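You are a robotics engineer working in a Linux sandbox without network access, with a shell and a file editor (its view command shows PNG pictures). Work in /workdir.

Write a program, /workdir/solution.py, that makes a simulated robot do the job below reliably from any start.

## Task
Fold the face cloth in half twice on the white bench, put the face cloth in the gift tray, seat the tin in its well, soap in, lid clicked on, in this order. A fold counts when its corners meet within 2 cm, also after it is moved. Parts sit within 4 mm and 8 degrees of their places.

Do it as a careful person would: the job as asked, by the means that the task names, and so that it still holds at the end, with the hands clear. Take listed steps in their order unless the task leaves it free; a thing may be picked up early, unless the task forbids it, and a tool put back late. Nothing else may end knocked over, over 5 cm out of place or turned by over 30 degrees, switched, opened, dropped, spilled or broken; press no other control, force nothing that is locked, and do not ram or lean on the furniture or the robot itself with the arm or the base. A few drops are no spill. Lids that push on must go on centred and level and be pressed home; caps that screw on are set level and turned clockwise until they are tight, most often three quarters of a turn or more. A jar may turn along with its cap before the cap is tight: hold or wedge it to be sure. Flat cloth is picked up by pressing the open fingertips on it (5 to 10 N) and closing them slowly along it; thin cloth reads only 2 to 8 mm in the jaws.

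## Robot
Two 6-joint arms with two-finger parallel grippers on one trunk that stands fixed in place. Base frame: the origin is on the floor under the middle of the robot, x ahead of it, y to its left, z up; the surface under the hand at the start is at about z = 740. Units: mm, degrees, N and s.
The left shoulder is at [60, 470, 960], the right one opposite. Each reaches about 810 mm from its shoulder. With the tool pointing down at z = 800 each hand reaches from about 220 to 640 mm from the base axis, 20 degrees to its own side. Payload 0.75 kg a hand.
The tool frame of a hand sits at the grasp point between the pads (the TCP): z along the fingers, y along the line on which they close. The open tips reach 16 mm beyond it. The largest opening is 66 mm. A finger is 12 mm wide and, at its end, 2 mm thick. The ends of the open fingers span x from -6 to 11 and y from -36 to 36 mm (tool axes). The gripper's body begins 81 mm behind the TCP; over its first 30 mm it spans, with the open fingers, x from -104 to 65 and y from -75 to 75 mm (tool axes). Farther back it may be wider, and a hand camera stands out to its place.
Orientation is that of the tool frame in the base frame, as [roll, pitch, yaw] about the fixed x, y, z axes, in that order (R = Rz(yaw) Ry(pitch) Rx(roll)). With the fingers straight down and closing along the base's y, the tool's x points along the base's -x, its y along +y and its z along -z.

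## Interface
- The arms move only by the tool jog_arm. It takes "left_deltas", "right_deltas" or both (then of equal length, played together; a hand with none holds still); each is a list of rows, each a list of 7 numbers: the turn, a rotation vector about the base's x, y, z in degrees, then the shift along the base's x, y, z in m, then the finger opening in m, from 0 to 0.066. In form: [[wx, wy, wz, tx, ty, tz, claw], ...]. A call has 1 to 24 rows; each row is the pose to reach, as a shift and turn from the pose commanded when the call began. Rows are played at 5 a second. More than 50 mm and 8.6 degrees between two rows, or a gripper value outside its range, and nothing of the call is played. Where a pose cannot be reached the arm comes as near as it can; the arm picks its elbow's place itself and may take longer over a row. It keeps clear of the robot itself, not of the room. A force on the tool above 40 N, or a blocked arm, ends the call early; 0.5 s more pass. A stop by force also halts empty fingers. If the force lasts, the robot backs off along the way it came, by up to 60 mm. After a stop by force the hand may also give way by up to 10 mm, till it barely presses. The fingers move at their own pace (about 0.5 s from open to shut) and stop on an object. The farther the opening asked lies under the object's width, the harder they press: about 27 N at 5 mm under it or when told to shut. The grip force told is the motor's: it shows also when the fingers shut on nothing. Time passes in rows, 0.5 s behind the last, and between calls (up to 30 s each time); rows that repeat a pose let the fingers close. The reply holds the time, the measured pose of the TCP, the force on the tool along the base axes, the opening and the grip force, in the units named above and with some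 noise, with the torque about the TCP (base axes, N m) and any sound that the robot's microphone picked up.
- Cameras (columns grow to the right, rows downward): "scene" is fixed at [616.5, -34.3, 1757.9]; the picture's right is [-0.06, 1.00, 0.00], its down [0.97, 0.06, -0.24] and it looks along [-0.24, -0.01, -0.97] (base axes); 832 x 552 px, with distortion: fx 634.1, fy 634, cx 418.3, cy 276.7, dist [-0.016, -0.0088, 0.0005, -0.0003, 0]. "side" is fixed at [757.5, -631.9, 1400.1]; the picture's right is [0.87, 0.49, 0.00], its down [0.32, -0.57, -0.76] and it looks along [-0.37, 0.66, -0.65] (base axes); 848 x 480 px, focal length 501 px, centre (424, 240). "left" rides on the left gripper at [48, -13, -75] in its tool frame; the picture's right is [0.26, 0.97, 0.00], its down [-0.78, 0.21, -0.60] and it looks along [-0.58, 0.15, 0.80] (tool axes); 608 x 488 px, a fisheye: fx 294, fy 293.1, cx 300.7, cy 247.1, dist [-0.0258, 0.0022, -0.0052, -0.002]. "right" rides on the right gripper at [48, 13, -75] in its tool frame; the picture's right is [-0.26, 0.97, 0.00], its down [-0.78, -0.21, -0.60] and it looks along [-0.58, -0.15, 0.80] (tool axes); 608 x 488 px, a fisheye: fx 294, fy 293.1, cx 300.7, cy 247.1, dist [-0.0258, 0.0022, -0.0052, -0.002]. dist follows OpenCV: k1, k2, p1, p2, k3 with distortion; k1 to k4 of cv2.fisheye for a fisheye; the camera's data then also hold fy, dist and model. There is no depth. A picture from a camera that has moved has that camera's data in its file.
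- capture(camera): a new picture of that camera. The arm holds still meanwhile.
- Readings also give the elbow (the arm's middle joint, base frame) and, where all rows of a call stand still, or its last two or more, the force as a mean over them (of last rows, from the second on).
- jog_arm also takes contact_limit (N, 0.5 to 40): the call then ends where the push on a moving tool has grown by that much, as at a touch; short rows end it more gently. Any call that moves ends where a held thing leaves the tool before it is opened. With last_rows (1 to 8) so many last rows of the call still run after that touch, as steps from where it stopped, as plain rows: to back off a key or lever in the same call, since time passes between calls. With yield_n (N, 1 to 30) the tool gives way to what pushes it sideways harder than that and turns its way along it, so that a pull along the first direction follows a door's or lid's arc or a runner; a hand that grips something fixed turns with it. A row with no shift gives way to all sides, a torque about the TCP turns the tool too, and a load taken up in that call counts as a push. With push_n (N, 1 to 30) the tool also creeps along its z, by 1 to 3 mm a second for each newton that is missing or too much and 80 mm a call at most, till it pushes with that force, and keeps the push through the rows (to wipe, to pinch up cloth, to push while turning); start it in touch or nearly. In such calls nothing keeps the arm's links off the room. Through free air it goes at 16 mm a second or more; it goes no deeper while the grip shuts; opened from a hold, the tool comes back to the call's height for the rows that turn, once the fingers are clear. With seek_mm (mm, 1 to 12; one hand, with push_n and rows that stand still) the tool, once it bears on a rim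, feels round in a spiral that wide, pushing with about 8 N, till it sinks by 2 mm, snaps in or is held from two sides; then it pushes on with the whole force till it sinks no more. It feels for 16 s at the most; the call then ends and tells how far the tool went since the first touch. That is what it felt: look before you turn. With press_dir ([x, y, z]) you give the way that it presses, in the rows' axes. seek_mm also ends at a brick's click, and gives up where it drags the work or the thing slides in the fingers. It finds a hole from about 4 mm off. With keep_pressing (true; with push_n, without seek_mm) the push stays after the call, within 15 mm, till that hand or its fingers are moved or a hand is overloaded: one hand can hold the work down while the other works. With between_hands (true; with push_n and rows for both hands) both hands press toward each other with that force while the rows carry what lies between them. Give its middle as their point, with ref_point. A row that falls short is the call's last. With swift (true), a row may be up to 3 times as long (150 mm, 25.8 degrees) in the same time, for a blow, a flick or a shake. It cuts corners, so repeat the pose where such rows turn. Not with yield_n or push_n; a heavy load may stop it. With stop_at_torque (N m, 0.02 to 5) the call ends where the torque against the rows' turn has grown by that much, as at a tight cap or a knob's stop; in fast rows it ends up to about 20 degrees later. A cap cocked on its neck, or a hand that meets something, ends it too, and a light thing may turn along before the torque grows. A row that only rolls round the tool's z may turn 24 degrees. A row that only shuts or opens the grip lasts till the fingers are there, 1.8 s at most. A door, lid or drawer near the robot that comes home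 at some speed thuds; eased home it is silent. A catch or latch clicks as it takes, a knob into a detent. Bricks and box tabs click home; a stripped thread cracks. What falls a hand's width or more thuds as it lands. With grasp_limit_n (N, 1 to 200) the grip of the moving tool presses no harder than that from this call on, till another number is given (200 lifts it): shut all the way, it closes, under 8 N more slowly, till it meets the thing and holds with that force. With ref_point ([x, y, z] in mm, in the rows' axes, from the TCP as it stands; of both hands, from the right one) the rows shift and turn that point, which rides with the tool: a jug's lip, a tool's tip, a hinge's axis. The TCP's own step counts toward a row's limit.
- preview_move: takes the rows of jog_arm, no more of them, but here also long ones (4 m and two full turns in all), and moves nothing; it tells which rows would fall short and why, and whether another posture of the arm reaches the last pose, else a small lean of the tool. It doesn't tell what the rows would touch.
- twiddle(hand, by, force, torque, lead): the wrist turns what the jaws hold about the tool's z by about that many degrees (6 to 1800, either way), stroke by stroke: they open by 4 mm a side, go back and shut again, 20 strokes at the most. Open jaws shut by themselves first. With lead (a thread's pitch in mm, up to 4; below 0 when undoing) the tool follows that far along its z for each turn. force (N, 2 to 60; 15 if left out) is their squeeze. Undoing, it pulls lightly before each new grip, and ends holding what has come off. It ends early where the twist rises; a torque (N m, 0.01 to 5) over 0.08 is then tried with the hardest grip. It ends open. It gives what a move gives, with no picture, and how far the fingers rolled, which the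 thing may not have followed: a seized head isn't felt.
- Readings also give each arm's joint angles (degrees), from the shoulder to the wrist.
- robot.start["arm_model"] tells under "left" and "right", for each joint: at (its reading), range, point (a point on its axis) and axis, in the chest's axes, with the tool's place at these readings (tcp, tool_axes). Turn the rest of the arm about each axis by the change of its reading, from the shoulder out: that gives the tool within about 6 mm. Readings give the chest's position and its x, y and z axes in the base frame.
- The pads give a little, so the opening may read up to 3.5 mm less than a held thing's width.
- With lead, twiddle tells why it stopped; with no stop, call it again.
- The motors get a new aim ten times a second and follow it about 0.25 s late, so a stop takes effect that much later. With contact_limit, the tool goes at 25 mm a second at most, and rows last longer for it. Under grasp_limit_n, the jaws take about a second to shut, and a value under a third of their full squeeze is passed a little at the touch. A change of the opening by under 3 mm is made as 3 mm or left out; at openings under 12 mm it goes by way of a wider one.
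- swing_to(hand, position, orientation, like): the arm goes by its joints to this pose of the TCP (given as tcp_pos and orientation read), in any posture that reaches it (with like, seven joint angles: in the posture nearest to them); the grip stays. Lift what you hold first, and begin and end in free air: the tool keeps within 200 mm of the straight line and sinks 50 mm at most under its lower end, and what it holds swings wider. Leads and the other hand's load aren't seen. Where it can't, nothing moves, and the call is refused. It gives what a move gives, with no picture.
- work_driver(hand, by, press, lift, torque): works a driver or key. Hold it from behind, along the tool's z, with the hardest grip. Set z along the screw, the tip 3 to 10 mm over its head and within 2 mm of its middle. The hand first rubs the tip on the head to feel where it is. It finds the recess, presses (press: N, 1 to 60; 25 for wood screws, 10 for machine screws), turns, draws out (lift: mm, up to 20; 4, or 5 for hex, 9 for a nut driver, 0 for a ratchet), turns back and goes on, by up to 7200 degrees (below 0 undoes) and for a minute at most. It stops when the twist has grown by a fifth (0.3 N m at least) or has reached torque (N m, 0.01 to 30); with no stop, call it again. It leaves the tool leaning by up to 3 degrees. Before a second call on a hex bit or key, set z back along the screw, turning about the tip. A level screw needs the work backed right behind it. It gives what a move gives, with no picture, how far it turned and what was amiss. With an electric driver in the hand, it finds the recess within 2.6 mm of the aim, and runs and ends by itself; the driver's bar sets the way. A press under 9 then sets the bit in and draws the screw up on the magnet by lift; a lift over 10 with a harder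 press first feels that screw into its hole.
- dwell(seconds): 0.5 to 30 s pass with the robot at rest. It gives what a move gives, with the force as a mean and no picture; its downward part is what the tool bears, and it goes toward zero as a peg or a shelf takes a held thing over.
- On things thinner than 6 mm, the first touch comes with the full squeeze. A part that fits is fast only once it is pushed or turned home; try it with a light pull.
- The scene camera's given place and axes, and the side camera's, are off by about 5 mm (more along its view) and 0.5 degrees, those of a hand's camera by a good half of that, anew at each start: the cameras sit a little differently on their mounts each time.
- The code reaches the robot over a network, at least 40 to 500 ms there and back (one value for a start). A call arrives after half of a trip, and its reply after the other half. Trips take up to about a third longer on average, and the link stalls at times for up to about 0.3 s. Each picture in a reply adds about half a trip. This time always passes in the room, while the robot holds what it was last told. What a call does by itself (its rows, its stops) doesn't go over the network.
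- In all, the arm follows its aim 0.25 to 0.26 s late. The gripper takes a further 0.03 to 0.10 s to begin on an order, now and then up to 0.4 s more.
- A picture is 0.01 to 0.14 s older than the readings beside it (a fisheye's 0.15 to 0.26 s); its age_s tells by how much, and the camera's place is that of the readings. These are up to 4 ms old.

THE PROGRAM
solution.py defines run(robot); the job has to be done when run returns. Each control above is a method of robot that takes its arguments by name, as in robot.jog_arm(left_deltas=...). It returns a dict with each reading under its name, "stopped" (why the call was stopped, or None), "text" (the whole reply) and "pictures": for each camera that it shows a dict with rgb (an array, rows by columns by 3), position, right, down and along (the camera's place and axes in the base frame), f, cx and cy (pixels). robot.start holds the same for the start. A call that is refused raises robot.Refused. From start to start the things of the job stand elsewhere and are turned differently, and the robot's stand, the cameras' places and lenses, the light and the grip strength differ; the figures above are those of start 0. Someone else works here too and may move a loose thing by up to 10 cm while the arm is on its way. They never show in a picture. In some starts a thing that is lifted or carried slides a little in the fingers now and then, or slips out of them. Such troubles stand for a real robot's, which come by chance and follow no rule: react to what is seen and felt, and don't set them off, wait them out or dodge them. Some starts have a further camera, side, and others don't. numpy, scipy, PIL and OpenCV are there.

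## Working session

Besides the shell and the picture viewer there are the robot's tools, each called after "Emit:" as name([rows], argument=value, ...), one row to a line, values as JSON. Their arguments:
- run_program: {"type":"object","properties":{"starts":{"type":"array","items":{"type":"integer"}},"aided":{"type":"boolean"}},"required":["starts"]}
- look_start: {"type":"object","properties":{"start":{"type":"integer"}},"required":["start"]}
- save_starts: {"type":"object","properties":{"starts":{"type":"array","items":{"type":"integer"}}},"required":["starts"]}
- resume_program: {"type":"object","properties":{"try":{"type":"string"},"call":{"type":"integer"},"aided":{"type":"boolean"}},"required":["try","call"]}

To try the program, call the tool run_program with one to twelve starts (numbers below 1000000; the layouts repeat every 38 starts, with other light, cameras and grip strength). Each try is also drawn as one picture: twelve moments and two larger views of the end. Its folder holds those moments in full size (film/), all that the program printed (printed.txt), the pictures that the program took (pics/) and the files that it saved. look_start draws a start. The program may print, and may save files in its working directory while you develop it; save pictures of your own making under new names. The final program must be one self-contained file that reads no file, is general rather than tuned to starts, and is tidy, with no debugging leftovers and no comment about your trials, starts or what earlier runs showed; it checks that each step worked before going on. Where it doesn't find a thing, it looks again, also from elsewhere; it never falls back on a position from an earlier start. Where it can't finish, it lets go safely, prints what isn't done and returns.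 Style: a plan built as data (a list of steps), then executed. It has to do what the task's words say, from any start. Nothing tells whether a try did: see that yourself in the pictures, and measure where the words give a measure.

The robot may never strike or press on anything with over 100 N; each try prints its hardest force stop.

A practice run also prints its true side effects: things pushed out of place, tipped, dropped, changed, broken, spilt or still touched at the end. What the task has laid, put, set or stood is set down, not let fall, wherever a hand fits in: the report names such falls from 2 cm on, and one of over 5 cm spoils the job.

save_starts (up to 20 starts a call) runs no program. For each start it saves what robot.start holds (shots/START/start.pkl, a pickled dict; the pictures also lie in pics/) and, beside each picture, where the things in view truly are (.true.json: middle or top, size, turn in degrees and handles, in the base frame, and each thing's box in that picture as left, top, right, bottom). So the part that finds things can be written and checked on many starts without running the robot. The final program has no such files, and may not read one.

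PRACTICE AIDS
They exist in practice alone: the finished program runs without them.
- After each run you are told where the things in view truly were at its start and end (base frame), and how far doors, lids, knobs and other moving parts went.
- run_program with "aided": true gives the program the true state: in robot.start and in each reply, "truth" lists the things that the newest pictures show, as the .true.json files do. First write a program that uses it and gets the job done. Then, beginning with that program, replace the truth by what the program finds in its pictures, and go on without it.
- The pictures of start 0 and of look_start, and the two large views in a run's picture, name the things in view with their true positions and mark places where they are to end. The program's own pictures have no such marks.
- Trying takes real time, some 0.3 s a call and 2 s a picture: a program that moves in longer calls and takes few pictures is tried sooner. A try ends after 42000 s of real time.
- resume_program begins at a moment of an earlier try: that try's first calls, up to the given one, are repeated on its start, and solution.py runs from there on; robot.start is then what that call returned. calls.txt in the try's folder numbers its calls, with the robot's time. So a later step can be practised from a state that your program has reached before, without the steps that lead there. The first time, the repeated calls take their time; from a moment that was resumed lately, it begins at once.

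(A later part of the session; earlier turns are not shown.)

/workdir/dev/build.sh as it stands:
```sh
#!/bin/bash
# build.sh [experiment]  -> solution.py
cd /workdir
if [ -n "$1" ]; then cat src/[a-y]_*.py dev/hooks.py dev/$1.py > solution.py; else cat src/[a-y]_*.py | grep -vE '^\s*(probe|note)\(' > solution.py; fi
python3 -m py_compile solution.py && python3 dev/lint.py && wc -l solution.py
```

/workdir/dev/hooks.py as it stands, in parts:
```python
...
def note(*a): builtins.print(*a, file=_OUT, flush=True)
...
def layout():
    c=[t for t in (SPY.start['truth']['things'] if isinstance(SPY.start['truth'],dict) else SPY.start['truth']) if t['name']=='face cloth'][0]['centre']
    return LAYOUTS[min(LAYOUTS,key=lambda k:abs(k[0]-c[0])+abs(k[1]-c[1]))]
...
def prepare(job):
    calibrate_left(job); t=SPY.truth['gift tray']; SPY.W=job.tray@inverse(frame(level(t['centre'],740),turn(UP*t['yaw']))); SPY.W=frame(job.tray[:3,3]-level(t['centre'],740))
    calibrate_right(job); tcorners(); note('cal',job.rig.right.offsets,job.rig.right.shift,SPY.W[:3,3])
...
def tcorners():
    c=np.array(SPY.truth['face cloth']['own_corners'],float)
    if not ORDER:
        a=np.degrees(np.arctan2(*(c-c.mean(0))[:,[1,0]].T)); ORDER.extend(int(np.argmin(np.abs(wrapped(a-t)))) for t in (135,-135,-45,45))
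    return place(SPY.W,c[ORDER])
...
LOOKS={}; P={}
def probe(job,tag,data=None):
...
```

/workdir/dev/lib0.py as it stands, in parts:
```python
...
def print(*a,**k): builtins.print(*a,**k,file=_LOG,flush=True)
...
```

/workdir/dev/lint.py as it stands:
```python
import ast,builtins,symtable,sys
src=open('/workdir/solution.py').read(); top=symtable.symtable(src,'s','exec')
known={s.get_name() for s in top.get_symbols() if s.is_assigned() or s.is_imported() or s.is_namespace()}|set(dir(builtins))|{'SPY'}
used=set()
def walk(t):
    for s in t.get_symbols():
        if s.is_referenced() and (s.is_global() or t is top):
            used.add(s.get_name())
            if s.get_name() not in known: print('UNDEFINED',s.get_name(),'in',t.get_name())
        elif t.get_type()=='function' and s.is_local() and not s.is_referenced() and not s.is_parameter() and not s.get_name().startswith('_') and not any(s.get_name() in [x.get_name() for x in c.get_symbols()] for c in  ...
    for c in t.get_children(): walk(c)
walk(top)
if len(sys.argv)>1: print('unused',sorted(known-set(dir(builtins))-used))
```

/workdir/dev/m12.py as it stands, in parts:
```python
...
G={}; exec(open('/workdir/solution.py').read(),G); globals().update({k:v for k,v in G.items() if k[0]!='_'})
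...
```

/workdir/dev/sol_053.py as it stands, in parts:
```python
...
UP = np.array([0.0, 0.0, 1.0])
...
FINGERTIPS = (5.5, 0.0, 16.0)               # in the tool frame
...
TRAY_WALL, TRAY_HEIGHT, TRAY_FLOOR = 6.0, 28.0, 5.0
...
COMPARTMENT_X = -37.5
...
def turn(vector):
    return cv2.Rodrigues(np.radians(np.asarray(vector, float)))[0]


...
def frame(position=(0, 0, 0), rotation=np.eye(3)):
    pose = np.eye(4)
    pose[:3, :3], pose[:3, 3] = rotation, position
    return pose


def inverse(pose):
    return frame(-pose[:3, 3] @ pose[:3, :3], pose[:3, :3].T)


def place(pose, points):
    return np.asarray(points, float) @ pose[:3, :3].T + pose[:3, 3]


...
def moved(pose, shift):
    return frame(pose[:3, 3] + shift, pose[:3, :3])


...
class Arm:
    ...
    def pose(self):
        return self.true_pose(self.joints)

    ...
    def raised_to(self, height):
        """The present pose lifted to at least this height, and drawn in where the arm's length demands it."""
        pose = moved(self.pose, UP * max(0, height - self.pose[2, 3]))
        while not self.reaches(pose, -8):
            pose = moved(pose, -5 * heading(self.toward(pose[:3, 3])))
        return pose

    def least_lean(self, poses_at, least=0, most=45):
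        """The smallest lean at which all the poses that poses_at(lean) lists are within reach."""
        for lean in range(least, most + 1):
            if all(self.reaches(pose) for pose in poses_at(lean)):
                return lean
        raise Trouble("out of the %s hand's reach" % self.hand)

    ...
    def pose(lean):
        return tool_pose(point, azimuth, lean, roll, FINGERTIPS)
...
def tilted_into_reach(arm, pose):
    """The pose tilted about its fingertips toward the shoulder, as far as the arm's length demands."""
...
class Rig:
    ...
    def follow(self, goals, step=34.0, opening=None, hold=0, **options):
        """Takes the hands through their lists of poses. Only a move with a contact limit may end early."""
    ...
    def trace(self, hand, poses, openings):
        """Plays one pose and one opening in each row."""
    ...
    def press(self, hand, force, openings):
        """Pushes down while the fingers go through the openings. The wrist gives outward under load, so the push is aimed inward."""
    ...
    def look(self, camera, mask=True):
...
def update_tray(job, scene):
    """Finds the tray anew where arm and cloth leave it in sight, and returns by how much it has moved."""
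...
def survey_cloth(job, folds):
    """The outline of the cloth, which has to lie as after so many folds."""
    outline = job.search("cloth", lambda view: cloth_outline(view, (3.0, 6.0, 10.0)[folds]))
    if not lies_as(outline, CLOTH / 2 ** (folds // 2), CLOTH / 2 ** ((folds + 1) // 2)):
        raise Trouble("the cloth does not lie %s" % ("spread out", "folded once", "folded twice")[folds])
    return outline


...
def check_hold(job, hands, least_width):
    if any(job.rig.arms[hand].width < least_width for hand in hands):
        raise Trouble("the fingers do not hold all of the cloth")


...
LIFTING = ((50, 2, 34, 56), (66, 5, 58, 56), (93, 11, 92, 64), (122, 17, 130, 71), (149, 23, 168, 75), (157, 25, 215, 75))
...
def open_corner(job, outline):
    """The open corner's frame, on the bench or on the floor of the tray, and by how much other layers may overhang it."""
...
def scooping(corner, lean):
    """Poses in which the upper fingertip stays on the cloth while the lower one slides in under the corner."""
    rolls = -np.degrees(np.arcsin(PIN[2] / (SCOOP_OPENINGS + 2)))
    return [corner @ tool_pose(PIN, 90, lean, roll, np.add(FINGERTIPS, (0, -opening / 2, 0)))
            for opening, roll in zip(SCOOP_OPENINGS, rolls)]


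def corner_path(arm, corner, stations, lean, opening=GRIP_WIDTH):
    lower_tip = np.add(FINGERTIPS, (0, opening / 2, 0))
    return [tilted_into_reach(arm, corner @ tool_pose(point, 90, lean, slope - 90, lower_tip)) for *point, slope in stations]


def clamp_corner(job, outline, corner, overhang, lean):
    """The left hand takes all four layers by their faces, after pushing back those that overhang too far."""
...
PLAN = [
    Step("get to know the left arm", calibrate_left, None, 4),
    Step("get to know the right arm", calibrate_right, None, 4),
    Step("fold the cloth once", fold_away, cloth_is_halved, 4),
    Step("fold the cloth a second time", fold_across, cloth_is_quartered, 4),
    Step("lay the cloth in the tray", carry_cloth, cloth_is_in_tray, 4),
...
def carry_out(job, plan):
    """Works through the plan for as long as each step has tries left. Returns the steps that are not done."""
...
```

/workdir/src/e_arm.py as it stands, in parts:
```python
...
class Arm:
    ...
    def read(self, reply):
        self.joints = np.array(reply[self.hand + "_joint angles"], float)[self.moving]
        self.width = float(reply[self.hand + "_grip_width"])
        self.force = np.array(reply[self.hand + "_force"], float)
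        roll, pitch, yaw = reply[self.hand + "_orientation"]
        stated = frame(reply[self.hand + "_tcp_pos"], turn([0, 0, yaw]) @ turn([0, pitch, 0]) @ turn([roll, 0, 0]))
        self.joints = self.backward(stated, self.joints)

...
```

```bash
cd /workdir
cat > dev/x30.py <<'EOF'
LOOKS.update(down3=['left'],open3=['left'],carried=['left'])
CORNER_IN_TRAY = frame((COMPARTMENT_X - 77, -55, TRAY_FLOOR), turn(UP * 32))
RELEASES=dict(
 scoop=[(13,56),(16,56),(19,56),(22,56)]+[(w,90-np.degrees(np.arcsin(11.5/(w+2)))) for w in range(25,59,3)],
 swing=[(13,60),(16,66),(19,72),(22,78),(25,84),(28,89),(31,93),(35,97),(39,100),(43,101),(48,101),(54,101),(60,101),(66,101)],
 steep=[(13,72),(16,76),(19,80),(22,84),(25,88),(28,92),(31,95),(35,98),(39,100),(43,101),(48,101),(54,101),(60,101),(66,101)])
def landing(arm,corner,lean):
    s=P['slope']; k=(s-56)/34
    st=[(157+20*k,15,215,75),(149+20*k,14,168,75),(122+17*k,10,130,max(71,s)),(93+12*k,7,92,max(64,s)),(66+8*k,3,58,s),(50+5*k,1,34,s),(42+2*k,0,15,s)]
    return corner_path(arm,corner,st,lean)
def lay_corner(job, corner, lean):
    rig, arm = job.rig, job.rig.left
    path = landing(arm, corner, lean)
    rig.follow({"left": path[1:]}, step=15, hold=1)
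    for _ in range(4):
        height = arm.pose[2, 3]
        rig.press("left", 3, [0] * 3)
        if height - arm.pose[2, 3] < 1.5: break
    probe(job, "down3", corner)
    job.way_down={}
    pin=place(arm.pose,np.add(FINGERTIPS,(0,-arm.width/2,0))); note('pin',place(inverse(corner),pin))
    R=RELEASES[P['rel']]; R=R+R[-1:]*2; poses=[]
    base=arm.pose
    for w,s in R:
        rot=turn(corner[:3,1]*(s-P['slope']))@base[:3,:3]
        poses.append(tilted_into_reach(arm,frame(pin-rot@np.add(FINGERTIPS,(0,-w/2,0)),rot)))
    rig.trace('left',poses,[0]+[w for w,s in R[:-1]])
    probe(job, "open3", corner)
    note('pin',place(inverse(corner),place(arm.pose,np.add(FINGERTIPS,(0,-arm.width/2,0)))),'low',place(inverse(corner),place(arm.pose,np.add(FINGERTIPS,(0,arm.width/2,0)))))
    up=lambda h:tilted_into_reach(arm,moved(arm.pose,UP*h-corner[:3,0]*min(h/5,6)*(P['rel']!='scoop')))
    rig.follow({"left": [up(25),up(100)]}, step=12)
    probe(job, "carried", corner)
def CARRY(job,to_tray):
    rig, arm = job.rig, job.rig.left
    outline = survey_cloth(job, 2)
    update_tray(job, job.scene)
    corner, overhang = open_corner(job, outline)
    probe(job, "fold2", corner)
    lean = arm.least_lean(lambda lean: [moved(scooping(corner, lean)[end], UP * 30) for end in (0, -1)])
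    clamp_corner(job, outline, corner, overhang, lean)
    way_up = corner_path(arm, corner, LIFTING, lean)
    job.way_down = {"left": way_up[:1]}
    rig.follow({"left": way_up[1:2]}, step=15, hold=1)
    probe(job, "lift3", corner)
    check_hold(job, ["left"], 6.5)
    rig.follow({"left": way_up[2:]}, step=18, hold=3)
    probe(job, "hang3", corner)
    if not to_tray:
        corner=moved(corner,np.array([4,0,0]))
        rig.follow({'left':landing(arm,corner,lean)[:1]},step=18,hold=2)
        return lay_corner(job,corner,lean)
    lean/=2
    for _ in range(4):
        corner = job.tray @ CORNER_IN_TRAY
        above = landing(arm, corner, lean)[0]
        rig.follow({"left": [arm.raised_to(above[2, 3]), above]}, step=22, hold=2)
        if update_tray(job, rig.look("scene")) < 8:
            return lay_corner(job, corner, lean)
VARIANTS=[dict(rel='scoop',slope=56),dict(rel='swing',slope=56),dict(rel='steep',slope=68)]
P.update(VARIANTS[1])
def experiment(job):
    prepare(job)
    left=carry_out(job,PLAN[2:4])
    if left: return print('FAILED',left[0].name)
    for cyc in range(3):
        P.update(VARIANTS[(layout()+cyc)%3],tray=cyc==2)
        if cyc: job.bottom_corner=tcorners()[3]
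        CARRY(job,cyc==2)
        c=tcorners()
        if np.linalg.norm(c[:,None,:2]-c[:,:2],axis=2).max()>40: break
EOF
dev/build.sh x30; cat dev/m12.py | tail -14; cat dev/mock.py | head -60
```

```text
1869 solution.py
    try:
        job.park(); job.scene=job.rig.look('scene'); job.tray=find_tray(job.scene,[15,15,8,.5,.5,5]).pose; job.tray=frame(level(job.tray[:3,3],740),turn(UP*azimuth_of(job.tray[:3,0])))
        T=json.load(open('/workdir/shots/%d/pics/000_scene.true.json'%n))['things']
        pts=np.vstack([np.array(t['centre'])-[0,28,0] for t in T if 'centre' in t and t['name'] in('soap tin','soap tin lid','round soap')]+[np.array(t['centre'])-[0,135,0] for t in T if 'centre' in t and t['name']=='tin board']+[place(job.tray,(151,-111,0))])
        G['clutter']=lambda v:np.repeat(pts,5,0)
        C=np.array([t for t in T if t['name']=='face cloth'][0]['own_corners'],float); o0=rect(C.mean(0),303,303,(azimuth_of(C[1]-C[0])+45)%90-45)
        s=frame(folding_site(job.scene,o0)); far,ll=s[:2,3]
        o2=rect(place(s,(-66,-88,3)),152,152)
        G['cloth_outline']=lambda v,h=3:o2; G['survey_cloth']=lambda job,n:(job.park(),o2)[1]; G['tcorners']=lambda:np.array([place(s,(10,-18,0))]*4); G['print']=lambda *a,**k:None
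        pass
        for v in (0,2):
            G['P']['v']=v; G['CARRY'](job,v==2 and 'TRAY' in os.environ)
        print('%d:l%d'%(n,G['P']['lean']),[w[3:6] for w in m.worst[::max(1,len(m.worst)//2)]][:2] or '',end=' ')
    except Exception: print('\n',n,[l.strip()[17:60] for l in traceback.format_exc().split("\n") if "line" in l][1:4],traceback.format_exc().split('\n')[-2])
"""Kinematic stand-in: follows commands exactly; pictures are those of the start."""
import pickle, numpy as np, copy
class Refused(Exception): pass
class Mock:
    Refused=Refused; least=5
    def __init__(s,G,n):
        s.G=G; s.start=pickle.load(open('/workdir/shots/%d/start.pkl'%n,'rb')); s.arms={h:G['Arm'](h,s.start) for h in G['HANDS']}
        s.state=dict(s.start); s.time=0; s.worst=[]; s.calls=0
    def jog_arm(s,**k):
        G=s.G; s.calls+=1
        for h,a in s.arms.items():
            rows=k.get(h+'_deltas')
            if rows is None: continue
            assert 1<=len(rows)<=24
            p0=a.forward(a.joints)[0]; last=p0
            for r in rows:
                p=G['nudged'](p0,np.r_[np.array(r[3:6])*1000,r[:3]]); g=G['step_between'](last,p); last=p
                if np.linalg.norm(g[:3])>50 or np.linalg.norm(g[3:])>8.6 or not 0<=r[6]<=0.066: raise Refused('row too long')
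                a.joints=a.backward(p,a.joints); e=np.linalg.norm(G['step_between'](a.forward(a.joints)[0],p))
                out=np.maximum(a.limits[:,0]-a.joints,a.joints-a.limits[:,1])
                if e>1 or out.max()>-2 or abs(a.joints[4])<14: s.worst.append((s.calls,h,round(e),int(out.argmax()),round(out.max()),round(a.joints[4]),p[:3,3].round().tolist()))
            p=a.forward(a.joints)[0]; R=p[:3,:3]; q=np.zeros(7); q[a.moving]=a.joints
            s.state.update({h+'_joint angles':q,h+'_tcp_pos':p[:3,3],h+'_grip_width':max(rows[-1][6]*1000,s.least),h+'_force':[0,0,10.],
              h+'_orientation':np.degrees([np.arctan2(R[2,1],R[2,2]),-np.arcsin(R[2,0]),np.arctan2(R[1,0],R[0,0])])})
            n=len(rows)
        s.time+=n/5+.5; return {**s.state,'time':s.time,'stopped':None,'pictures':{},'text':''}
    def capture(s,camera):
        G=s.G; pic=dict(s.start['pictures'][camera])
        if camera in s.arms:
            a=s.arms[camera]; p=a.forward(a.joints)[0]@a.stated_mount; pic.update(position=p[:3,3],right=p[:3,0],down=p[:3,1],along=p[:3,2])
        return {'pictures':{camera:pic},'stopped':None}
```

```bash
cd /workdir; python3 - <<'EOF'
s=open('dev/m12.py').read()
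a=s.index("        pass\n"); b=s.index("    except Exception")
s=s[:a]+'''        out=[]
        for v in G['VARIANTS']:
          for tr in (False,True):
            G['P'].update(v); job.bottom_corner=place(s,(10,-12,0)); m.worst=[]; G['CARRY'](job,tr)
            if m.worst: out.append((v.get('rel'),tr,[w[1:6] for w in m.worst[:1]],len(m.worst)))
        print(n,out or '',end=' ')
'''+s[b:]
open('dev/m14.py','w').write(s)
EOF
python3 dev/m14.py
```

```text
 0 ['v/mock.py", line 18, in jog_arm', 'v/m14.py", line 22, in <module>', 'line 1850, in CARRY'] Trouble: move refused: row too long

 1 ['v/mock.py", line 18, in jog_arm', 'v/m14.py", line 22, in <module>', 'line 1850, in CARRY'] Trouble: move refused: row too long

 2 ['v/mock.py", line 18, in jog_arm', 'v/m14.py", line 22, in <module>', 'line 1850, in CARRY'] Trouble: move refused: row too long

 3 ['v/mock.py", line 18, in jog_arm', 'v/m14.py", line 22, in <module>', 'line 1850, in CARRY'] Trouble: move refused: row too long

 4 ['v/mock.py", line 18, in jog_arm', 'v/m14.py", line 22, in <module>', 'line 1850, in CARRY'] Trouble: move refused: row too long

 5 ['v/mock.py", line 18, in jog_arm', 'v/m14.py", line 22, in <module>', 'line 1850, in CARRY'] Trouble: move refused: row too long

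 6 ['v/mock.py", line 18, in jog_arm', 'v/m14.py", line 22, in <module>', 'line 1850, in CARRY'] Trouble: move refused: row too long

 7 ['v/mock.py", line 18, in jog_arm', 'v/m14.py", line 22, in <module>', 'line 1850, in CARRY'] Trouble: move refused: row too long

 8 ['v/mock.py", line 18, in jog_arm', 'v/m14.py", line 22, in <module>', 'line 1850, in CARRY'] Trouble: move refused: row too long

 9 ['v/mock.py", line 18, in jog_arm', 'v/m14.py", line 22, in <module>', 'line 1850, in CARRY'] Trouble: move refused: row too long

 10 ['v/mock.py", line 18, in jog_arm', 'v/m14.py", line 22, in <module>', 'line 1850, in CARRY'] Trouble: move refused: row too long

 11 ['v/mock.py", line 18, in jog_arm', 'v/m14.py", line 22, in <module>', 'line 1850, in CARRY'] Trouble: move refused: row too long

 12 ['v/mock.py", line 18, in jog_arm', 'v/m14.py", line 22, in <module>', 'line 1850, in CARRY'] Trouble: move refused: row too long

 13 ['v/mock.py", line 18, in jog_arm', 'v/m14.py", line 22, in <module>', 'line 1850, in CARRY'] Trouble: move refused: row too long

 14 ['v/mock.py", line 18, in jog_arm', 'v/m14.py", line 22, in <module>', 'line 1850, in CARRY'] Trouble: move refused: row too long

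 15 ['v/mock.py", line 18, in jog_arm', 'v/m14.py", line 22, in <module>', 'line 1850, in CARRY'] Trouble: move refused: row too long

 16 ['v/mock.py", line 18, in jog_arm', 'v/m14.py", line 22, in <module>', 'line 1850, in CARRY'] Trouble: move refused: row too long

 17 ['v/mock.py", line 18, in jog_arm', 'v/m14.py", line 22, in <module>', 'line 1850, in CARRY'] Trouble: move refused: row too long

 18 ['v/mock.py", line 18, in jog_arm', 'v/m14.py", line 22, in <module>', 'line 1850, in CARRY'] Trouble: move refused: row too long

 19 ['v/mock.py", line 18, in jog_arm', 'v/m14.py", line 22, in <module>', 'line 1850, in CARRY'] Trouble: move refused: row too long

 20 ['v/mock.py", line 18, in jog_arm', 'v/m14.py", line 22, in <module>', 'line 1850, in CARRY'] Trouble: move refused: row too long

 21 ['v/mock.py", line 18, in jog_arm', 'v/m14.py", line 22, in <module>', 'line 1850, in CARRY'] Trouble: move refused: row too long

 22 ['v/mock.py", line 18, in jog_arm', 'v/m14.py", line 22, in <module>', 'line 1850, in CARRY'] Trouble: move refused: row too long

 23 ['v/mock.py", line 18, in jog_arm', 'v/m14.py", line 22, in <module>', 'line 1850, in CARRY'] Trouble: move refused: row too long

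 24 ['v/mock.py", line 18, in jog_arm', 'v/m14.py", line 22, in <module>', 'line 1850, in CARRY'] Trouble: move refused: row too long

 25 ['v/mock.py", line 18, in jog_arm', 'v/m14.py", line 22, in <module>', 'line 1850, in CARRY'] Trouble: move refused: row too long

 26 ['v/mock.py", line 18, in jog_arm', 'v/m14.py", line 22, in <module>', 'line 1850, in CARRY'] Trouble: move refused: row too long

 27 ['v/mock.py", line 18, in jog_arm', 'v/m14.py", line 22, in <module>', 'line 1850, in CARRY'] Trouble: move refused: row too long

 28 ['v/mock.py", line 18, in jog_arm', 'v/m14.py", line 22, in <module>', 'line 1850, in CARRY'] Trouble: move refused: row too long

 29 ['v/mock.py", line 18, in jog_arm', 'v/m14.py", line 22, in <module>', 'line 1850, in CARRY'] Trouble: move refused: row too long

 30 ['v/mock.py", line 18, in jog_arm', 'v/m14.py", line 22, in <module>', 'line 1850, in CARRY'] Trouble: move refused: row too long

 31 ['v/mock.py", line 18, in jog_arm', 'v/m14.py", line 22, in <module>', 'line 1850, in CARRY'] Trouble: move refused: row too long

 32 ['v/mock.py", line 18, in jog_arm', 'v/m14.py", line 22, in <module>', 'line 1850, in CARRY'] Trouble: move refused: row too long

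 33 ['v/mock.py", line 18, in jog_arm', 'v/m14.py", line 22, in <module>', 'line 1850, in CARRY'] Trouble: move refused: row too long

 34 ['v/mock.py", line 18, in jog_arm', 'v/m14.py", line 22, in <module>', 'line 1850, in CARRY'] Trouble: move refused: row too long

 35 ['v/mock.py", line 18, in jog_arm', 'v/m14.py", line 22, in <module>', 'line 1850, in CARRY'] Trouble: move refused: row too long

 36 ['v/mock.py", line 18, in jog_arm', 'v/m14.py", line 22, in <module>', 'line 1850, in CARRY'] Trouble: move refused: row too long

 37 ['v/mock.py", line 18, in jog_arm', 'v/m14.py", line 22, in <module>', 'line 1850, in CARRY'] Trouble: move refused: row too long
```

```bash
cd /workdir; python3 - <<'EOF'
s=open('dev/x30.py').read()
a=s.index(" swing=["); b=s.index("def landing")
s=s[:a]+''' swing=list(zip((13,13,16,16,19,19,22,22,25,28,31,34,37,42,48,54,60,66),np.minimum(56+3.5*np.arange(1,19),101))),
 steep=list(zip((13,13,16,16,19,22,25,28,31,34,37,42,48,54,60,66),np.minimum(68+3.2*np.arange(1,17),101))))
'''+s[b:]
s=s.replace("scoop=[(13,56),(16,56),(19,56),(22,56)]+[(w,90-np.degrees(np.arcsin(11.5/(w+2)))) for w in range(25,59,3)]","scoop=[(13,56),(16,56),(19,59),(22,62)]+[(w,90-np.degrees(np.arcsin(11.5/(w+2)))) for w in range(25,59,3)]")
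open('dev/x30.py','w').write(s)
EOF
dev/build.sh x30; python3 dev/m14.py 2>&1 | cut -c1-3000 | head -20
```

```text
1869 solution.py
0  1 [('scoop', True, [('left', 0, 1, -41, 13)], 12), ('swing', True, [('left', 0, 1, -41, 13)], 9)] 2  3  4  5  6  7  8  9  10  11  12  13  14  15  16  17 [('scoop', True, [('left', 0, 1, -39, 14)], 10), ('swing', True, [('left', 0, 1, -39, 14)], 8)] 18  19  20 [('scoop', True, [('left', 0, 1, -37, 14)], 8), ('swing', True, [('left', 0, 1, -37, 14)], 6)] 21  22  23  24  25  26  27  28  29  30  31  32  33  34  35  36  37 [('scoop', False, [('left', 0, 1, -2, 47)], 1)] 
```

Emit:
run_program(starts=[2318,2319,2320,2321,2325,2326,2328,2335,2336,2338,2339,2355], aided=true)

```text
start 2318: the program ran to its end; ended at 232 s after 124 calls; force stops 0; side effects: none; picture: runs/054_start2318/film.png
truly, at the start (base frame, mm): face cloth middle [528.0, -172.0, 743.0], its own corners [[333.0, -66.0, 743.0], [420.0, -355.0, 743.0], [713.0, -274.0, 743.0], [626.0, 15.0, 743.0]], 100% lying open; white bench top [680.0, 190.0, 740.0], turned -90.0 degrees; gift tray top [572.0, 248.0, 745.0], turned -95.0 degrees; gift tray middle [569.0, 210.0, 754.0], turned -95.0 degrees; soap tin middle [330.0, 313.0, 760.0], turned -129.0 degrees; round soap middle [366.0, 205.0, 758.0], turned 90.0 degrees; soap tin lid middle [318.0, 130.0, 752.0], turned -172.0 degrees; tin board middle [366.0, 205.0, 743.0], turned -90.0 degrees
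truly, at the end (base frame, mm): face cloth middle [556.0, 254.0, 772.0], its own corners [[515.0, 326.0, 748.0], [508.0, 313.0, 750.0], [508.0, 314.0, 758.0], [534.0, 321.0, 748.0]], 19% lying open; white bench top [680.0, 190.0, 740.0], turned -90.0 degrees; gift tray top [572.0, 248.0, 745.0], turned -95.0 degrees; gift tray middle [569.0, 210.0, 754.0], turned -95.0 degrees; soap tin middle [330.0, 313.0, 760.0], turned -129.0 degrees; round soap middle [366.0, 205.0, 758.0], turned 90.0 degrees; soap tin lid middle [318.0, 130.0, 752.0], turned -172.0 degrees; tin board middle [366.0, 205.0, 743.0], turned -90.0 degrees; folded yellow t-shirt middle [503.0, 556.0, 775.0], turned -89.0 degrees; folded yellow t-shirt middle [520.0, 561.0, 755.0], turned -91.0 degrees; shirt board middle [510.0, 560.0, 743.0], turned -90.0 degrees
f14 c15 f15 c31 f31 c27

start 2319: the program ran to its end; ended at 228 s after 125 calls; force stops 0; side effects: none; picture: runs/054_start2319/film.png
truly, at the start (base frame, mm): face cloth middle [504.0, -229.0, 743.0], its own corners [[309.0, -124.0, 743.0], [396.0, -413.0, 743.0], [689.0, -330.0, 743.0], [601.0, -41.0, 743.0]], 100% lying open; white bench top [630.0, 140.0, 740.0], turned -90.0 degrees; gift tray top [532.0, 207.0, 745.0], turned -90.0 degrees; gift tray middle [532.0, 169.0, 754.0], turned -90.0 degrees; soap tin middle [289.0, 269.0, 760.0], turned 101.0 degrees; round soap middle [316.0, 155.0, 758.0], turned 90.0 degrees; soap tin lid middle [293.0, 33.0, 752.0], turned 10.0 degrees; tin board middle [316.0, 155.0, 743.0], turned -90.0 degrees; folded yellow t-shirt middle [454.0, 506.0, 775.0], turned -89.0 degrees; folded yellow t-shirt middle [471.0, 511.0, 755.0], turned -91.0 degrees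; shirt board middle [460.0, 510.0, 743.0], turned -90.0 degrees
truly, at the end (base frame, mm): face cloth middle [523.0, 215.0, 760.0], its own corners [[461.0, 280.0, 748.0], [443.0, 277.0, 748.0], [452.0, 285.0, 757.0], [468.0, 265.0, 748.0]], 26% lying open; white bench top [630.0, 140.0, 740.0], turned -90.0 degrees; gift tray top [528.0, 213.0, 745.0], turned -90.0 degrees; gift tray middle [528.0, 176.0, 754.0], turned -90.0 degrees; soap tin middle [289.0, 269.0, 760.0], turned 101.0 degrees; round soap middle [316.0, 155.0, 758.0], turned 90.0 degrees; soap tin lid middle [293.0, 33.0, 752.0], turned 10.0 degrees; tin board middle [316.0, 155.0, 743.0], turned -90.0 degrees; folded yellow t-shirt middle [454.0, 506.0, 775.0], turned -89.0 degrees; folded yellow t-shirt middle [471.0, 511.0, 755.0], turned -91.0 degrees; shirt board middle [460.0, 510.0, 743.0], turned -90.0 degrees
f16 c18 f18 c20 f20 c27

start 2320: the program ran to its end; ended at 265 s after 125 calls; force stops 0; side effects: none; picture: runs/054_start2320/film.png
truly, at the start (base frame, mm): face cloth middle [535.0, -55.0, 743.0], its own corners [[354.0, 73.0, 743.0], [406.0, -224.0, 743.0], [706.0, -178.0, 743.0], [654.0, 119.0, 743.0]], 100% lying open; white bench top [680.0, 290.0, 740.0], turned -90.0 degrees; gift tray top [560.0, 337.0, 745.0], turned -95.0 degrees; gift tray middle [557.0, 300.0, 754.0], turned -95.0 degrees; soap tin middle [366.0, 395.0, 760.0], turned 90.0 degrees; round soap middle [366.0, 305.0, 758.0], turned 90.0 degrees; soap tin lid middle [340.0, 192.0, 752.0], turned 126.0 degrees; tin board middle [366.0, 305.0, 743.0], turned -90.0 degrees
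truly, at the end (base frame, mm): face cloth middle [550.0, 334.0, 761.0], its own corners [[497.0, 405.0, 748.0], [485.0, 409.0, 748.0], [491.0, 420.0, 758.0], [515.0, 379.0, 753.0]], 27% lying open; white bench top [680.0, 290.0, 740.0], turned -90.0 degrees; gift tray top [560.0, 337.0, 745.0], turned -95.0 degrees; gift tray middle [557.0, 300.0, 754.0], turned -95.0 degrees; soap tin middle [366.0, 395.0, 760.0], turned 90.0 degrees; round soap middle [366.0, 305.0, 758.0], turned 90.0 degrees; soap tin lid middle [340.0, 192.0, 752.0], turned 126.0 degrees; tin board middle [366.0, 305.0, 743.0], turned -90.0 degrees; folded yellow t-shirt middle [504.0, 656.0, 775.0], turned -89.0 degrees; folded yellow t-shirt middle [521.0, 661.0, 755.0], turned -91.0 degrees; shirt board middle [510.0, 660.0, 743.0], turned -90.0 degrees
f11 c12 f12 c21 f21 c47

start 2321: the program ran to its end; ended at 258 s after 129 calls; force stops 0; side effects: none; picture: runs/054_start2321/film.png
truly, at the start (base frame, mm): face cloth middle [547.0, -192.0, 743.0], its own corners [[358.0, -77.0, 743.0], [430.0, -370.0, 743.0], [726.0, -303.0, 743.0], [654.0, -10.0, 743.0]], 100% lying open; white bench top [680.0, 190.0, 740.0], turned -90.0 degrees; gift tray top [585.0, 233.0, 745.0], turned -105.0 degrees; gift tray middle [576.0, 197.0, 754.0], turned -105.0 degrees; soap tin middle [311.0, 336.0, 758.0], turned 29.0 degrees; round soap middle [366.0, 205.0, 758.0], turned 90.0 degrees; soap tin lid middle [332.0, 109.0, 752.0], turned -157.0 degrees; tin board middle [366.0, 205.0, 743.0], turned -90.0 degrees
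truly, at the end (base frame, mm): face cloth middle [583.0, 232.0, 760.0], its own corners [[532.0, 313.0, 748.0], [517.0, 316.0, 748.0], [526.0, 319.0, 760.0], [549.0, 295.0, 748.0]], 27% lying open; white bench top [680.0, 190.0, 740.0], turned -90.0 degrees; gift tray top [585.0, 233.0, 745.0], turned -105.0 degrees; gift tray middle [576.0, 197.0, 754.0], turned -105.0 degrees; soap tin middle [311.0, 336.0, 758.0], turned 29.0 degrees; round soap middle [366.0, 205.0, 758.0], turned 90.0 degrees; soap tin lid middle [332.0, 109.0, 752.0], turned -157.0 degrees; tin board middle [366.0, 205.0, 743.0], turned -90.0 degrees; folded yellow t-shirt middle [504.0, 556.0, 775.0], turned -89.0 degrees; folded yellow t-shirt middle [521.0, 561.0, 755.0], turned -91.0 degrees; shirt board middle [510.0, 560.0, 743.0], turned -90.0 degrees
f19 c20 f20 c34 f34 c38

start 2325: the program ran to its end; ended at 249 s after 132 calls; force stops 0; side effects: none; picture: runs/054_start2325/film.png
truly, at the start (base frame, mm): face cloth middle [561.0, -174.0, 743.0], its own corners [[403.0, -19.0, 743.0], [406.0, -321.0, 743.0], [710.0, -323.0, 743.0], [706.0, -21.0, 743.0]], 100% lying open; white bench top [680.0, 190.0, 740.0], turned -90.0 degrees; gift tray top [570.0, 228.0, 745.0], turned -99.0 degrees; gift tray middle [564.0, 191.0, 754.0], turned -99.0 degrees; soap tin middle [363.0, 273.0, 760.0], turned 89.0 degrees; round soap middle [361.0, 183.0, 758.0], turned 89.0 degrees; soap tin lid middle [316.0, 55.0, 750.0], turned -169.0 degrees; tin board middle [361.0, 183.0, 743.0], turned -91.0 degrees
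truly, at the end (base frame, mm): face cloth middle [566.0, 232.0, 760.0], its own corners [[508.0, 294.0, 748.0], [506.0, 310.0, 748.0], [504.0, 313.0, 752.0], [527.0, 289.0, 748.0]], 28% lying open; white bench top [680.0, 190.0, 740.0], turned -90.0 degrees; gift tray top [569.0, 229.0, 745.0], turned -99.0 degrees; gift tray middle [563.0, 192.0, 754.0], turned -99.0 degrees; soap tin middle [363.0, 273.0, 760.0], turned 89.0 degrees; round soap middle [361.0, 183.0, 758.0], turned 89.0 degrees; soap tin lid middle [316.0, 55.0, 750.0], turned -169.0 degrees; tin board middle [361.0, 183.0, 743.0], turned -91.0 degrees; folded yellow t-shirt middle [504.0, 556.0, 775.0], turned -89.0 degrees; folded yellow t-shirt middle [521.0, 561.0, 755.0], turned -91.0 degrees; shirt board middle [510.0, 560.0, 743.0], turned -90.0 degrees
f13 c34 f34 c26 f26 c33

start 2326: the program ran to its end; ended at 235 s after 138 calls; force stops 0; side effects: none; picture: runs/054_start2326/film.png
truly, at the start (base frame, mm): face cloth middle [515.0, -216.0, 743.0], its own corners [[352.0, -65.0, 743.0], [365.0, -367.0, 743.0], [668.0, -361.0, 743.0], [656.0, -59.0, 743.0]], 100% lying open; white bench top [680.0, 190.0, 740.0], turned -90.0 degrees; gift tray top [564.0, 229.0, 745.0], turned -83.0 degrees; gift tray middle [569.0, 191.0, 754.0], turned -83.0 degrees; soap tin middle [286.0, 289.0, 756.0], turned -81.0 degrees; round soap middle [351.0, 195.0, 758.0], turned 90.0 degrees; soap tin lid middle [317.0, 109.0, 752.0], turned -119.0 degrees; tin board middle [351.0, 195.0, 743.0], turned -90.0 degrees; folded yellow t-shirt middle [504.0, 556.0, 775.0], turned -89.0 degrees; folded yellow t-shirt middle [521.0, 561.0, 755.0], turned -91.0 degrees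; shirt board middle [510.0, 560.0, 743.0], turned -90.0 degrees
truly, at the end (base frame, mm): face cloth middle [565.0, 227.0, 758.0], its own corners [[496.0, 297.0, 748.0], [478.0, 306.0, 748.0], [494.0, 311.0, 756.0], [591.0, 312.0, 754.0]], 31% lying open; white bench top [680.0, 190.0, 740.0], turned -90.0 degrees; gift tray top [565.0, 229.0, 745.0], turned -83.0 degrees; gift tray middle [569.0, 192.0, 754.0], turned -83.0 degrees; soap tin middle [286.0, 289.0, 756.0], turned -81.0 degrees; round soap middle [351.0, 195.0, 758.0], turned 90.0 degrees; soap tin lid middle [317.0, 109.0, 752.0], turned -119.0 degrees; tin board middle [351.0, 195.0, 743.0], turned -90.0 degrees; folded yellow t-shirt middle [504.0, 556.0, 775.0], turned -89.0 degrees; folded yellow t-shirt middle [521.0, 561.0, 755.0], turned -91.0 degrees; shirt board middle [510.0, 560.0, 743.0], turned -90.0 degrees
f19 c22 f22 c32 f32 c113

start 2328: the program ran to its end; ended at 263 s after 130 calls; force stops 0; side effects: none; picture: runs/054_start2328/film.png
truly, at the start (base frame, mm): face cloth middle [541.0, -204.0, 743.0], its own corners [[408.0, -27.0, 743.0], [366.0, -326.0, 743.0], [665.0, -374.0, 743.0], [707.0, -75.0, 743.0]], 100% lying open; white bench top [680.0, 190.0, 740.0], turned -90.0 degrees; gift tray top [573.0, 240.0, 745.0], turned -90.0 degrees; gift tray middle [573.0, 202.0, 754.0], turned -90.0 degrees; soap tin middle [324.0, 330.0, 760.0], turned 124.0 degrees; round soap middle [366.0, 205.0, 758.0], turned 90.0 degrees; soap tin lid middle [343.0, 114.0, 752.0], turned -164.0 degrees; tin board middle [366.0, 205.0, 743.0], turned -90.0 degrees; folded yellow t-shirt middle [504.0, 556.0, 775.0], turned -89.0 degrees; folded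 yellow t-shirt middle [521.0, 561.0, 755.0], turned -91.0 degrees; shirt board middle [510.0, 560.0, 743.0], turned -90.0 degrees
truly, at the end (base frame, mm): face cloth middle [564.0, 241.0, 760.0], its own corners [[497.0, 297.0, 750.0], [494.0, 313.0, 748.0], [492.0, 316.0, 753.0], [515.0, 294.0, 748.0]], 28% lying open; white bench top [680.0, 190.0, 740.0], turned -90.0 degrees; gift tray top [572.0, 242.0, 745.0], turned -90.0 degrees; gift tray middle [571.0, 204.0, 754.0], turned -90.0 degrees; soap tin middle [324.0, 330.0, 760.0], turned 124.0 degrees; round soap middle [366.0, 205.0, 758.0], turned 90.0 degrees; soap tin lid middle [343.0, 114.0, 752.0], turned -164.0 degrees; tin board middle [366.0, 205.0, 743.0], turned -90.0 degrees; folded yellow t-shirt middle [504.0, 556.0, 775.0], turned -89.0 degrees; folded yellow t-shirt middle [521.0, 561.0, 755.0], turned -91.0 degrees; shirt board middle [510.0, 560.0, 743.0], turned -90.0 degrees
f12 c26 f26 c26 f26 c31

start 2335: the program ran to its end; ended at 240 s after 127 calls; force stops 0; side effects: none; picture: runs/054_start2335/film.png
truly, at the start (base frame, mm): face cloth middle [486.0, -247.0, 743.0], its own corners [[281.0, -164.0, 743.0], [400.0, -442.0, 743.0], [681.0, -328.0, 743.0], [562.0, -51.0, 743.0]], 100% lying open; white bench top [630.0, 140.0, 740.0], turned -90.0 degrees; gift tray top [530.0, 194.0, 745.0], turned -90.0 degrees; gift tray middle [530.0, 156.0, 754.0], turned -90.0 degrees; soap tin middle [291.0, 289.0, 760.0], turned -168.0 degrees; round soap middle [316.0, 155.0, 758.0], turned 90.0 degrees; soap tin lid middle [300.0, 79.0, 752.0], turned -33.0 degrees; tin board middle [316.0, 155.0, 743.0], turned -90.0 degrees
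truly, at the end (base frame, mm): face cloth middle [527.0, 198.0, 757.0], its own corners [[454.0, 268.0, 748.0], [437.0, 268.0, 748.0], [447.0, 276.0, 758.0], [547.0, 287.0, 756.0]], 32% lying open; white bench top [630.0, 140.0, 740.0], turned -90.0 degrees; gift tray top [530.0, 194.0, 745.0], turned -90.0 degrees; gift tray middle [530.0, 156.0, 754.0], turned -90.0 degrees; soap tin middle [291.0, 289.0, 760.0], turned -168.0 degrees; round soap middle [316.0, 155.0, 758.0], turned 90.0 degrees; soap tin lid middle [300.0, 79.0, 752.0], turned -33.0 degrees; tin board middle [316.0, 155.0, 743.0], turned -90.0 degrees; folded yellow t-shirt middle [453.0, 506.0, 775.0], turned -89.0 degrees; folded yellow t-shirt middle [470.0, 511.0, 755.0], turned -91.0 degrees; shirt board middle [460.0, 510.0, 743.0], turned -90.0 degrees
f16 c16 f16 c28 f28 c111

start 2336: the program ran to its end; ended at 238 s after 132 calls; force stops 0; side effects: none; picture: runs/054_start2336/film.png
truly, at the start (base frame, mm): face cloth middle [524.0, -122.0, 743.0], its own corners [[344.0, 8.0, 743.0], [394.0, -290.0, 743.0], [694.0, -246.0, 743.0], [644.0, 52.0, 743.0]], 100% lying open; white bench top [730.0, 290.0, 740.0], turned -90.0 degrees; gift tray top [631.0, 326.0, 745.0], turned -85.0 degrees; gift tray middle [634.0, 289.0, 754.0], turned -85.0 degrees; soap tin middle [391.0, 443.0, 760.0], turned 78.0 degrees; round soap middle [410.0, 316.0, 758.0], turned 91.0 degrees; soap tin lid middle [388.0, 181.0, 751.0], turned 86.0 degrees; tin board middle [410.0, 316.0, 743.0], turned -89.0 degrees
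truly, at the end (base frame, mm): face cloth middle [608.0, 312.0, 771.0], its own corners [[552.0, 371.0, 752.0], [558.0, 357.0, 748.0], [532.0, 336.0, 750.0], [568.0, 372.0, 756.0]], 19% lying open; white bench top [730.0, 290.0, 740.0], turned -90.0 degrees; gift tray top [631.0, 326.0, 745.0], turned -85.0 degrees; gift tray middle [634.0, 289.0, 754.0], turned -85.0 degrees; soap tin middle [391.0, 443.0, 760.0], turned 78.0 degrees; round soap middle [410.0, 316.0, 758.0], turned 91.0 degrees; soap tin lid middle [388.0, 181.0, 751.0], turned 86.0 degrees; tin board middle [410.0, 316.0, 743.0], turned -89.0 degrees; folded yellow t-shirt middle [553.0, 656.0, 775.0], turned -89.0 degrees; folded yellow t-shirt middle [570.0, 661.0, 755.0], turned -91.0 degrees; shirt board middle [560.0, 660.0, 743.0], turned -90.0 degrees
f11 c15 f15 c28 f28 c50

start 2338: the program ran to its end; ended at 234 s after 131 calls; force stops 0; side effects: none; picture: runs/054_start2338/film.png
truly, at the start (base frame, mm): face cloth middle [559.0, -143.0, 743.0], its own corners [[406.0, 17.0, 743.0], [400.0, -285.0, 743.0], [703.0, -296.0, 743.0], [709.0, 5.0, 743.0]], 100% lying open; white bench top [680.0, 190.0, 740.0], turned -90.0 degrees; gift tray top [574.0, 228.0, 745.0], turned -74.0 degrees; gift tray middle [584.0, 192.0, 754.0], turned -74.0 degrees; soap tin middle [312.0, 326.0, 759.0], turned -169.0 degrees; round soap middle [355.0, 215.0, 758.0], turned 87.0 degrees; soap tin lid middle [351.0, 126.0, 752.0], turned 87.0 degrees; tin board middle [355.0, 215.0, 743.0], turned -93.0 degrees; folded yellow t-shirt middle [504.0, 556.0, 775.0], turned -89.0 degrees; folded yellow t-shirt middle [521.0, 561.0, 755.0], turned -91.0 degrees; shirt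 board middle [510.0, 560.0, 743.0], turned -90.0 degrees
truly, at the end (base frame, mm): face cloth middle [566.0, 235.0, 759.0], its own corners [[500.0, 280.0, 747.0], [481.0, 294.0, 750.0], [479.0, 301.0, 775.0], [557.0, 318.0, 748.0]], 31% lying open; white bench top [680.0, 190.0, 740.0], turned -90.0 degrees; gift tray top [571.0, 230.0, 745.0], turned -75.0 degrees; gift tray middle [581.0, 194.0, 754.0], turned -75.0 degrees; soap tin middle [312.0, 326.0, 759.0], turned -169.0 degrees; round soap middle [355.0, 215.0, 758.0], turned 87.0 degrees; soap tin lid middle [351.0, 126.0, 752.0], turned 87.0 degrees; tin board middle [355.0, 215.0, 743.0], turned -93.0 degrees; folded yellow t-shirt middle [504.0, 556.0, 775.0], turned -89.0 degrees; folded yellow t-shirt middle [521.0, 561.0, 755.0], turned -91.0 degrees; shirt board middle [510.0, 560.0, 743.0], turned -90.0 degrees
f10 c15 f15 c33 f33 c79

start 2339: the program ran to its end; ended at 246 s after 105 calls; force stops 0; side effects: none; picture: runs/054_start2339/film.png
truly, at the start (base frame, mm): face cloth middle [504.0, -21.0, 743.0], its own corners [[371.0, 157.0, 743.0], [328.0, -142.0, 743.0], [628.0, -191.0, 743.0], [671.0, 108.0, 743.0]], 100% lying open; white bench top [680.0, 340.0, 740.0], turned -90.0 degrees; gift tray top [582.0, 378.0, 745.0], turned -105.0 degrees; gift tray middle [573.0, 342.0, 754.0], turned -105.0 degrees; soap tin middle [313.0, 426.0, 759.0], turned -143.0 degrees; round soap middle [361.0, 349.0, 758.0], turned 91.0 degrees; soap tin lid middle [307.0, 266.0, 751.0], turned -110.0 degrees; tin board middle [361.0, 349.0, 743.0], turned -89.0 degrees; folded yellow t-shirt middle [504.0, 706.0, 775.0], turned -89.0 degrees; folded yellow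 t-shirt middle [521.0, 711.0, 755.0], turned -91.0 degrees; shirt board middle [510.0, 710.0, 743.0], turned -90.0 degrees
truly, at the end (base frame, mm): face cloth middle [359.0, -12.0, 754.0], its own corners [[365.0, 80.0, 743.0], [359.0, 86.0, 743.0], [362.0, 88.0, 754.0], [377.0, 42.0, 742.0]], 27% lying open; white bench top [680.0, 340.0, 740.0], turned -90.0 degrees; gift tray top [582.0, 378.0, 745.0], turned -105.0 degrees; gift tray middle [573.0, 342.0, 754.0], turned -105.0 degrees; soap tin middle [313.0, 426.0, 759.0], turned -143.0 degrees; round soap middle [361.0, 349.0, 758.0], turned 91.0 degrees; soap tin lid middle [307.0, 266.0, 751.0], turned -110.0 degrees; tin board middle [361.0, 349.0, 743.0], turned -89.0 degrees
f14 c34 f34 c48

start 2355: the program ran to its end; ended at 241 s after 133 calls; force stops 0; side effects: none; picture: runs/054_start2355/film.png
truly, at the start (base frame, mm): face cloth middle [532.0, -252.0, 743.0], its own corners [[369.0, -102.0, 743.0], [382.0, -403.0, 743.0], [686.0, -396.0, 743.0], [672.0, -95.0, 743.0]], 100% lying open; white bench top [680.0, 140.0, 740.0], turned -90.0 degrees; gift tray top [575.0, 181.0, 745.0], turned -97.0 degrees; gift tray middle [571.0, 144.0, 754.0], turned -97.0 degrees; soap tin middle [346.0, 227.0, 760.0], turned 19.0 degrees; round soap middle [366.0, 155.0, 758.0], turned 90.0 degrees; soap tin lid middle [333.0, 16.0, 750.0], turned 111.0 degrees; tin board middle [366.0, 155.0, 743.0], turned -90.0 degrees
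truly, at the end (base frame, mm): face cloth middle [576.0, 189.0, 760.0], its own corners [[517.0, 255.0, 748.0], [499.0, 254.0, 748.0], [507.0, 260.0, 752.0], [541.0, 237.0, 747.0]], 28% lying open; white bench top [680.0, 140.0, 740.0], turned -90.0 degrees; gift tray top [575.0, 182.0, 745.0], turned -97.0 degrees; gift tray middle [571.0, 144.0, 754.0], turned -97.0 degrees; soap tin middle [346.0, 227.0, 760.0], turned 19.0 degrees; round soap middle [366.0, 155.0, 758.0], turned 90.0 degrees; soap tin lid middle [333.0, 16.0, 750.0], turned 111.0 degrees; tin board middle [366.0, 155.0, 743.0], turned -90.0 degrees; folded yellow t-shirt middle [504.0, 506.0, 775.0], turned -89.0 degrees; folded yellow t-shirt middle [521.0, 511.0, 755.0], turned -91.0 degrees; shirt board middle [510.0, 510.0, 743.0], turned -90.0 degrees
f18 c20 f20 c28 f28 c45
```

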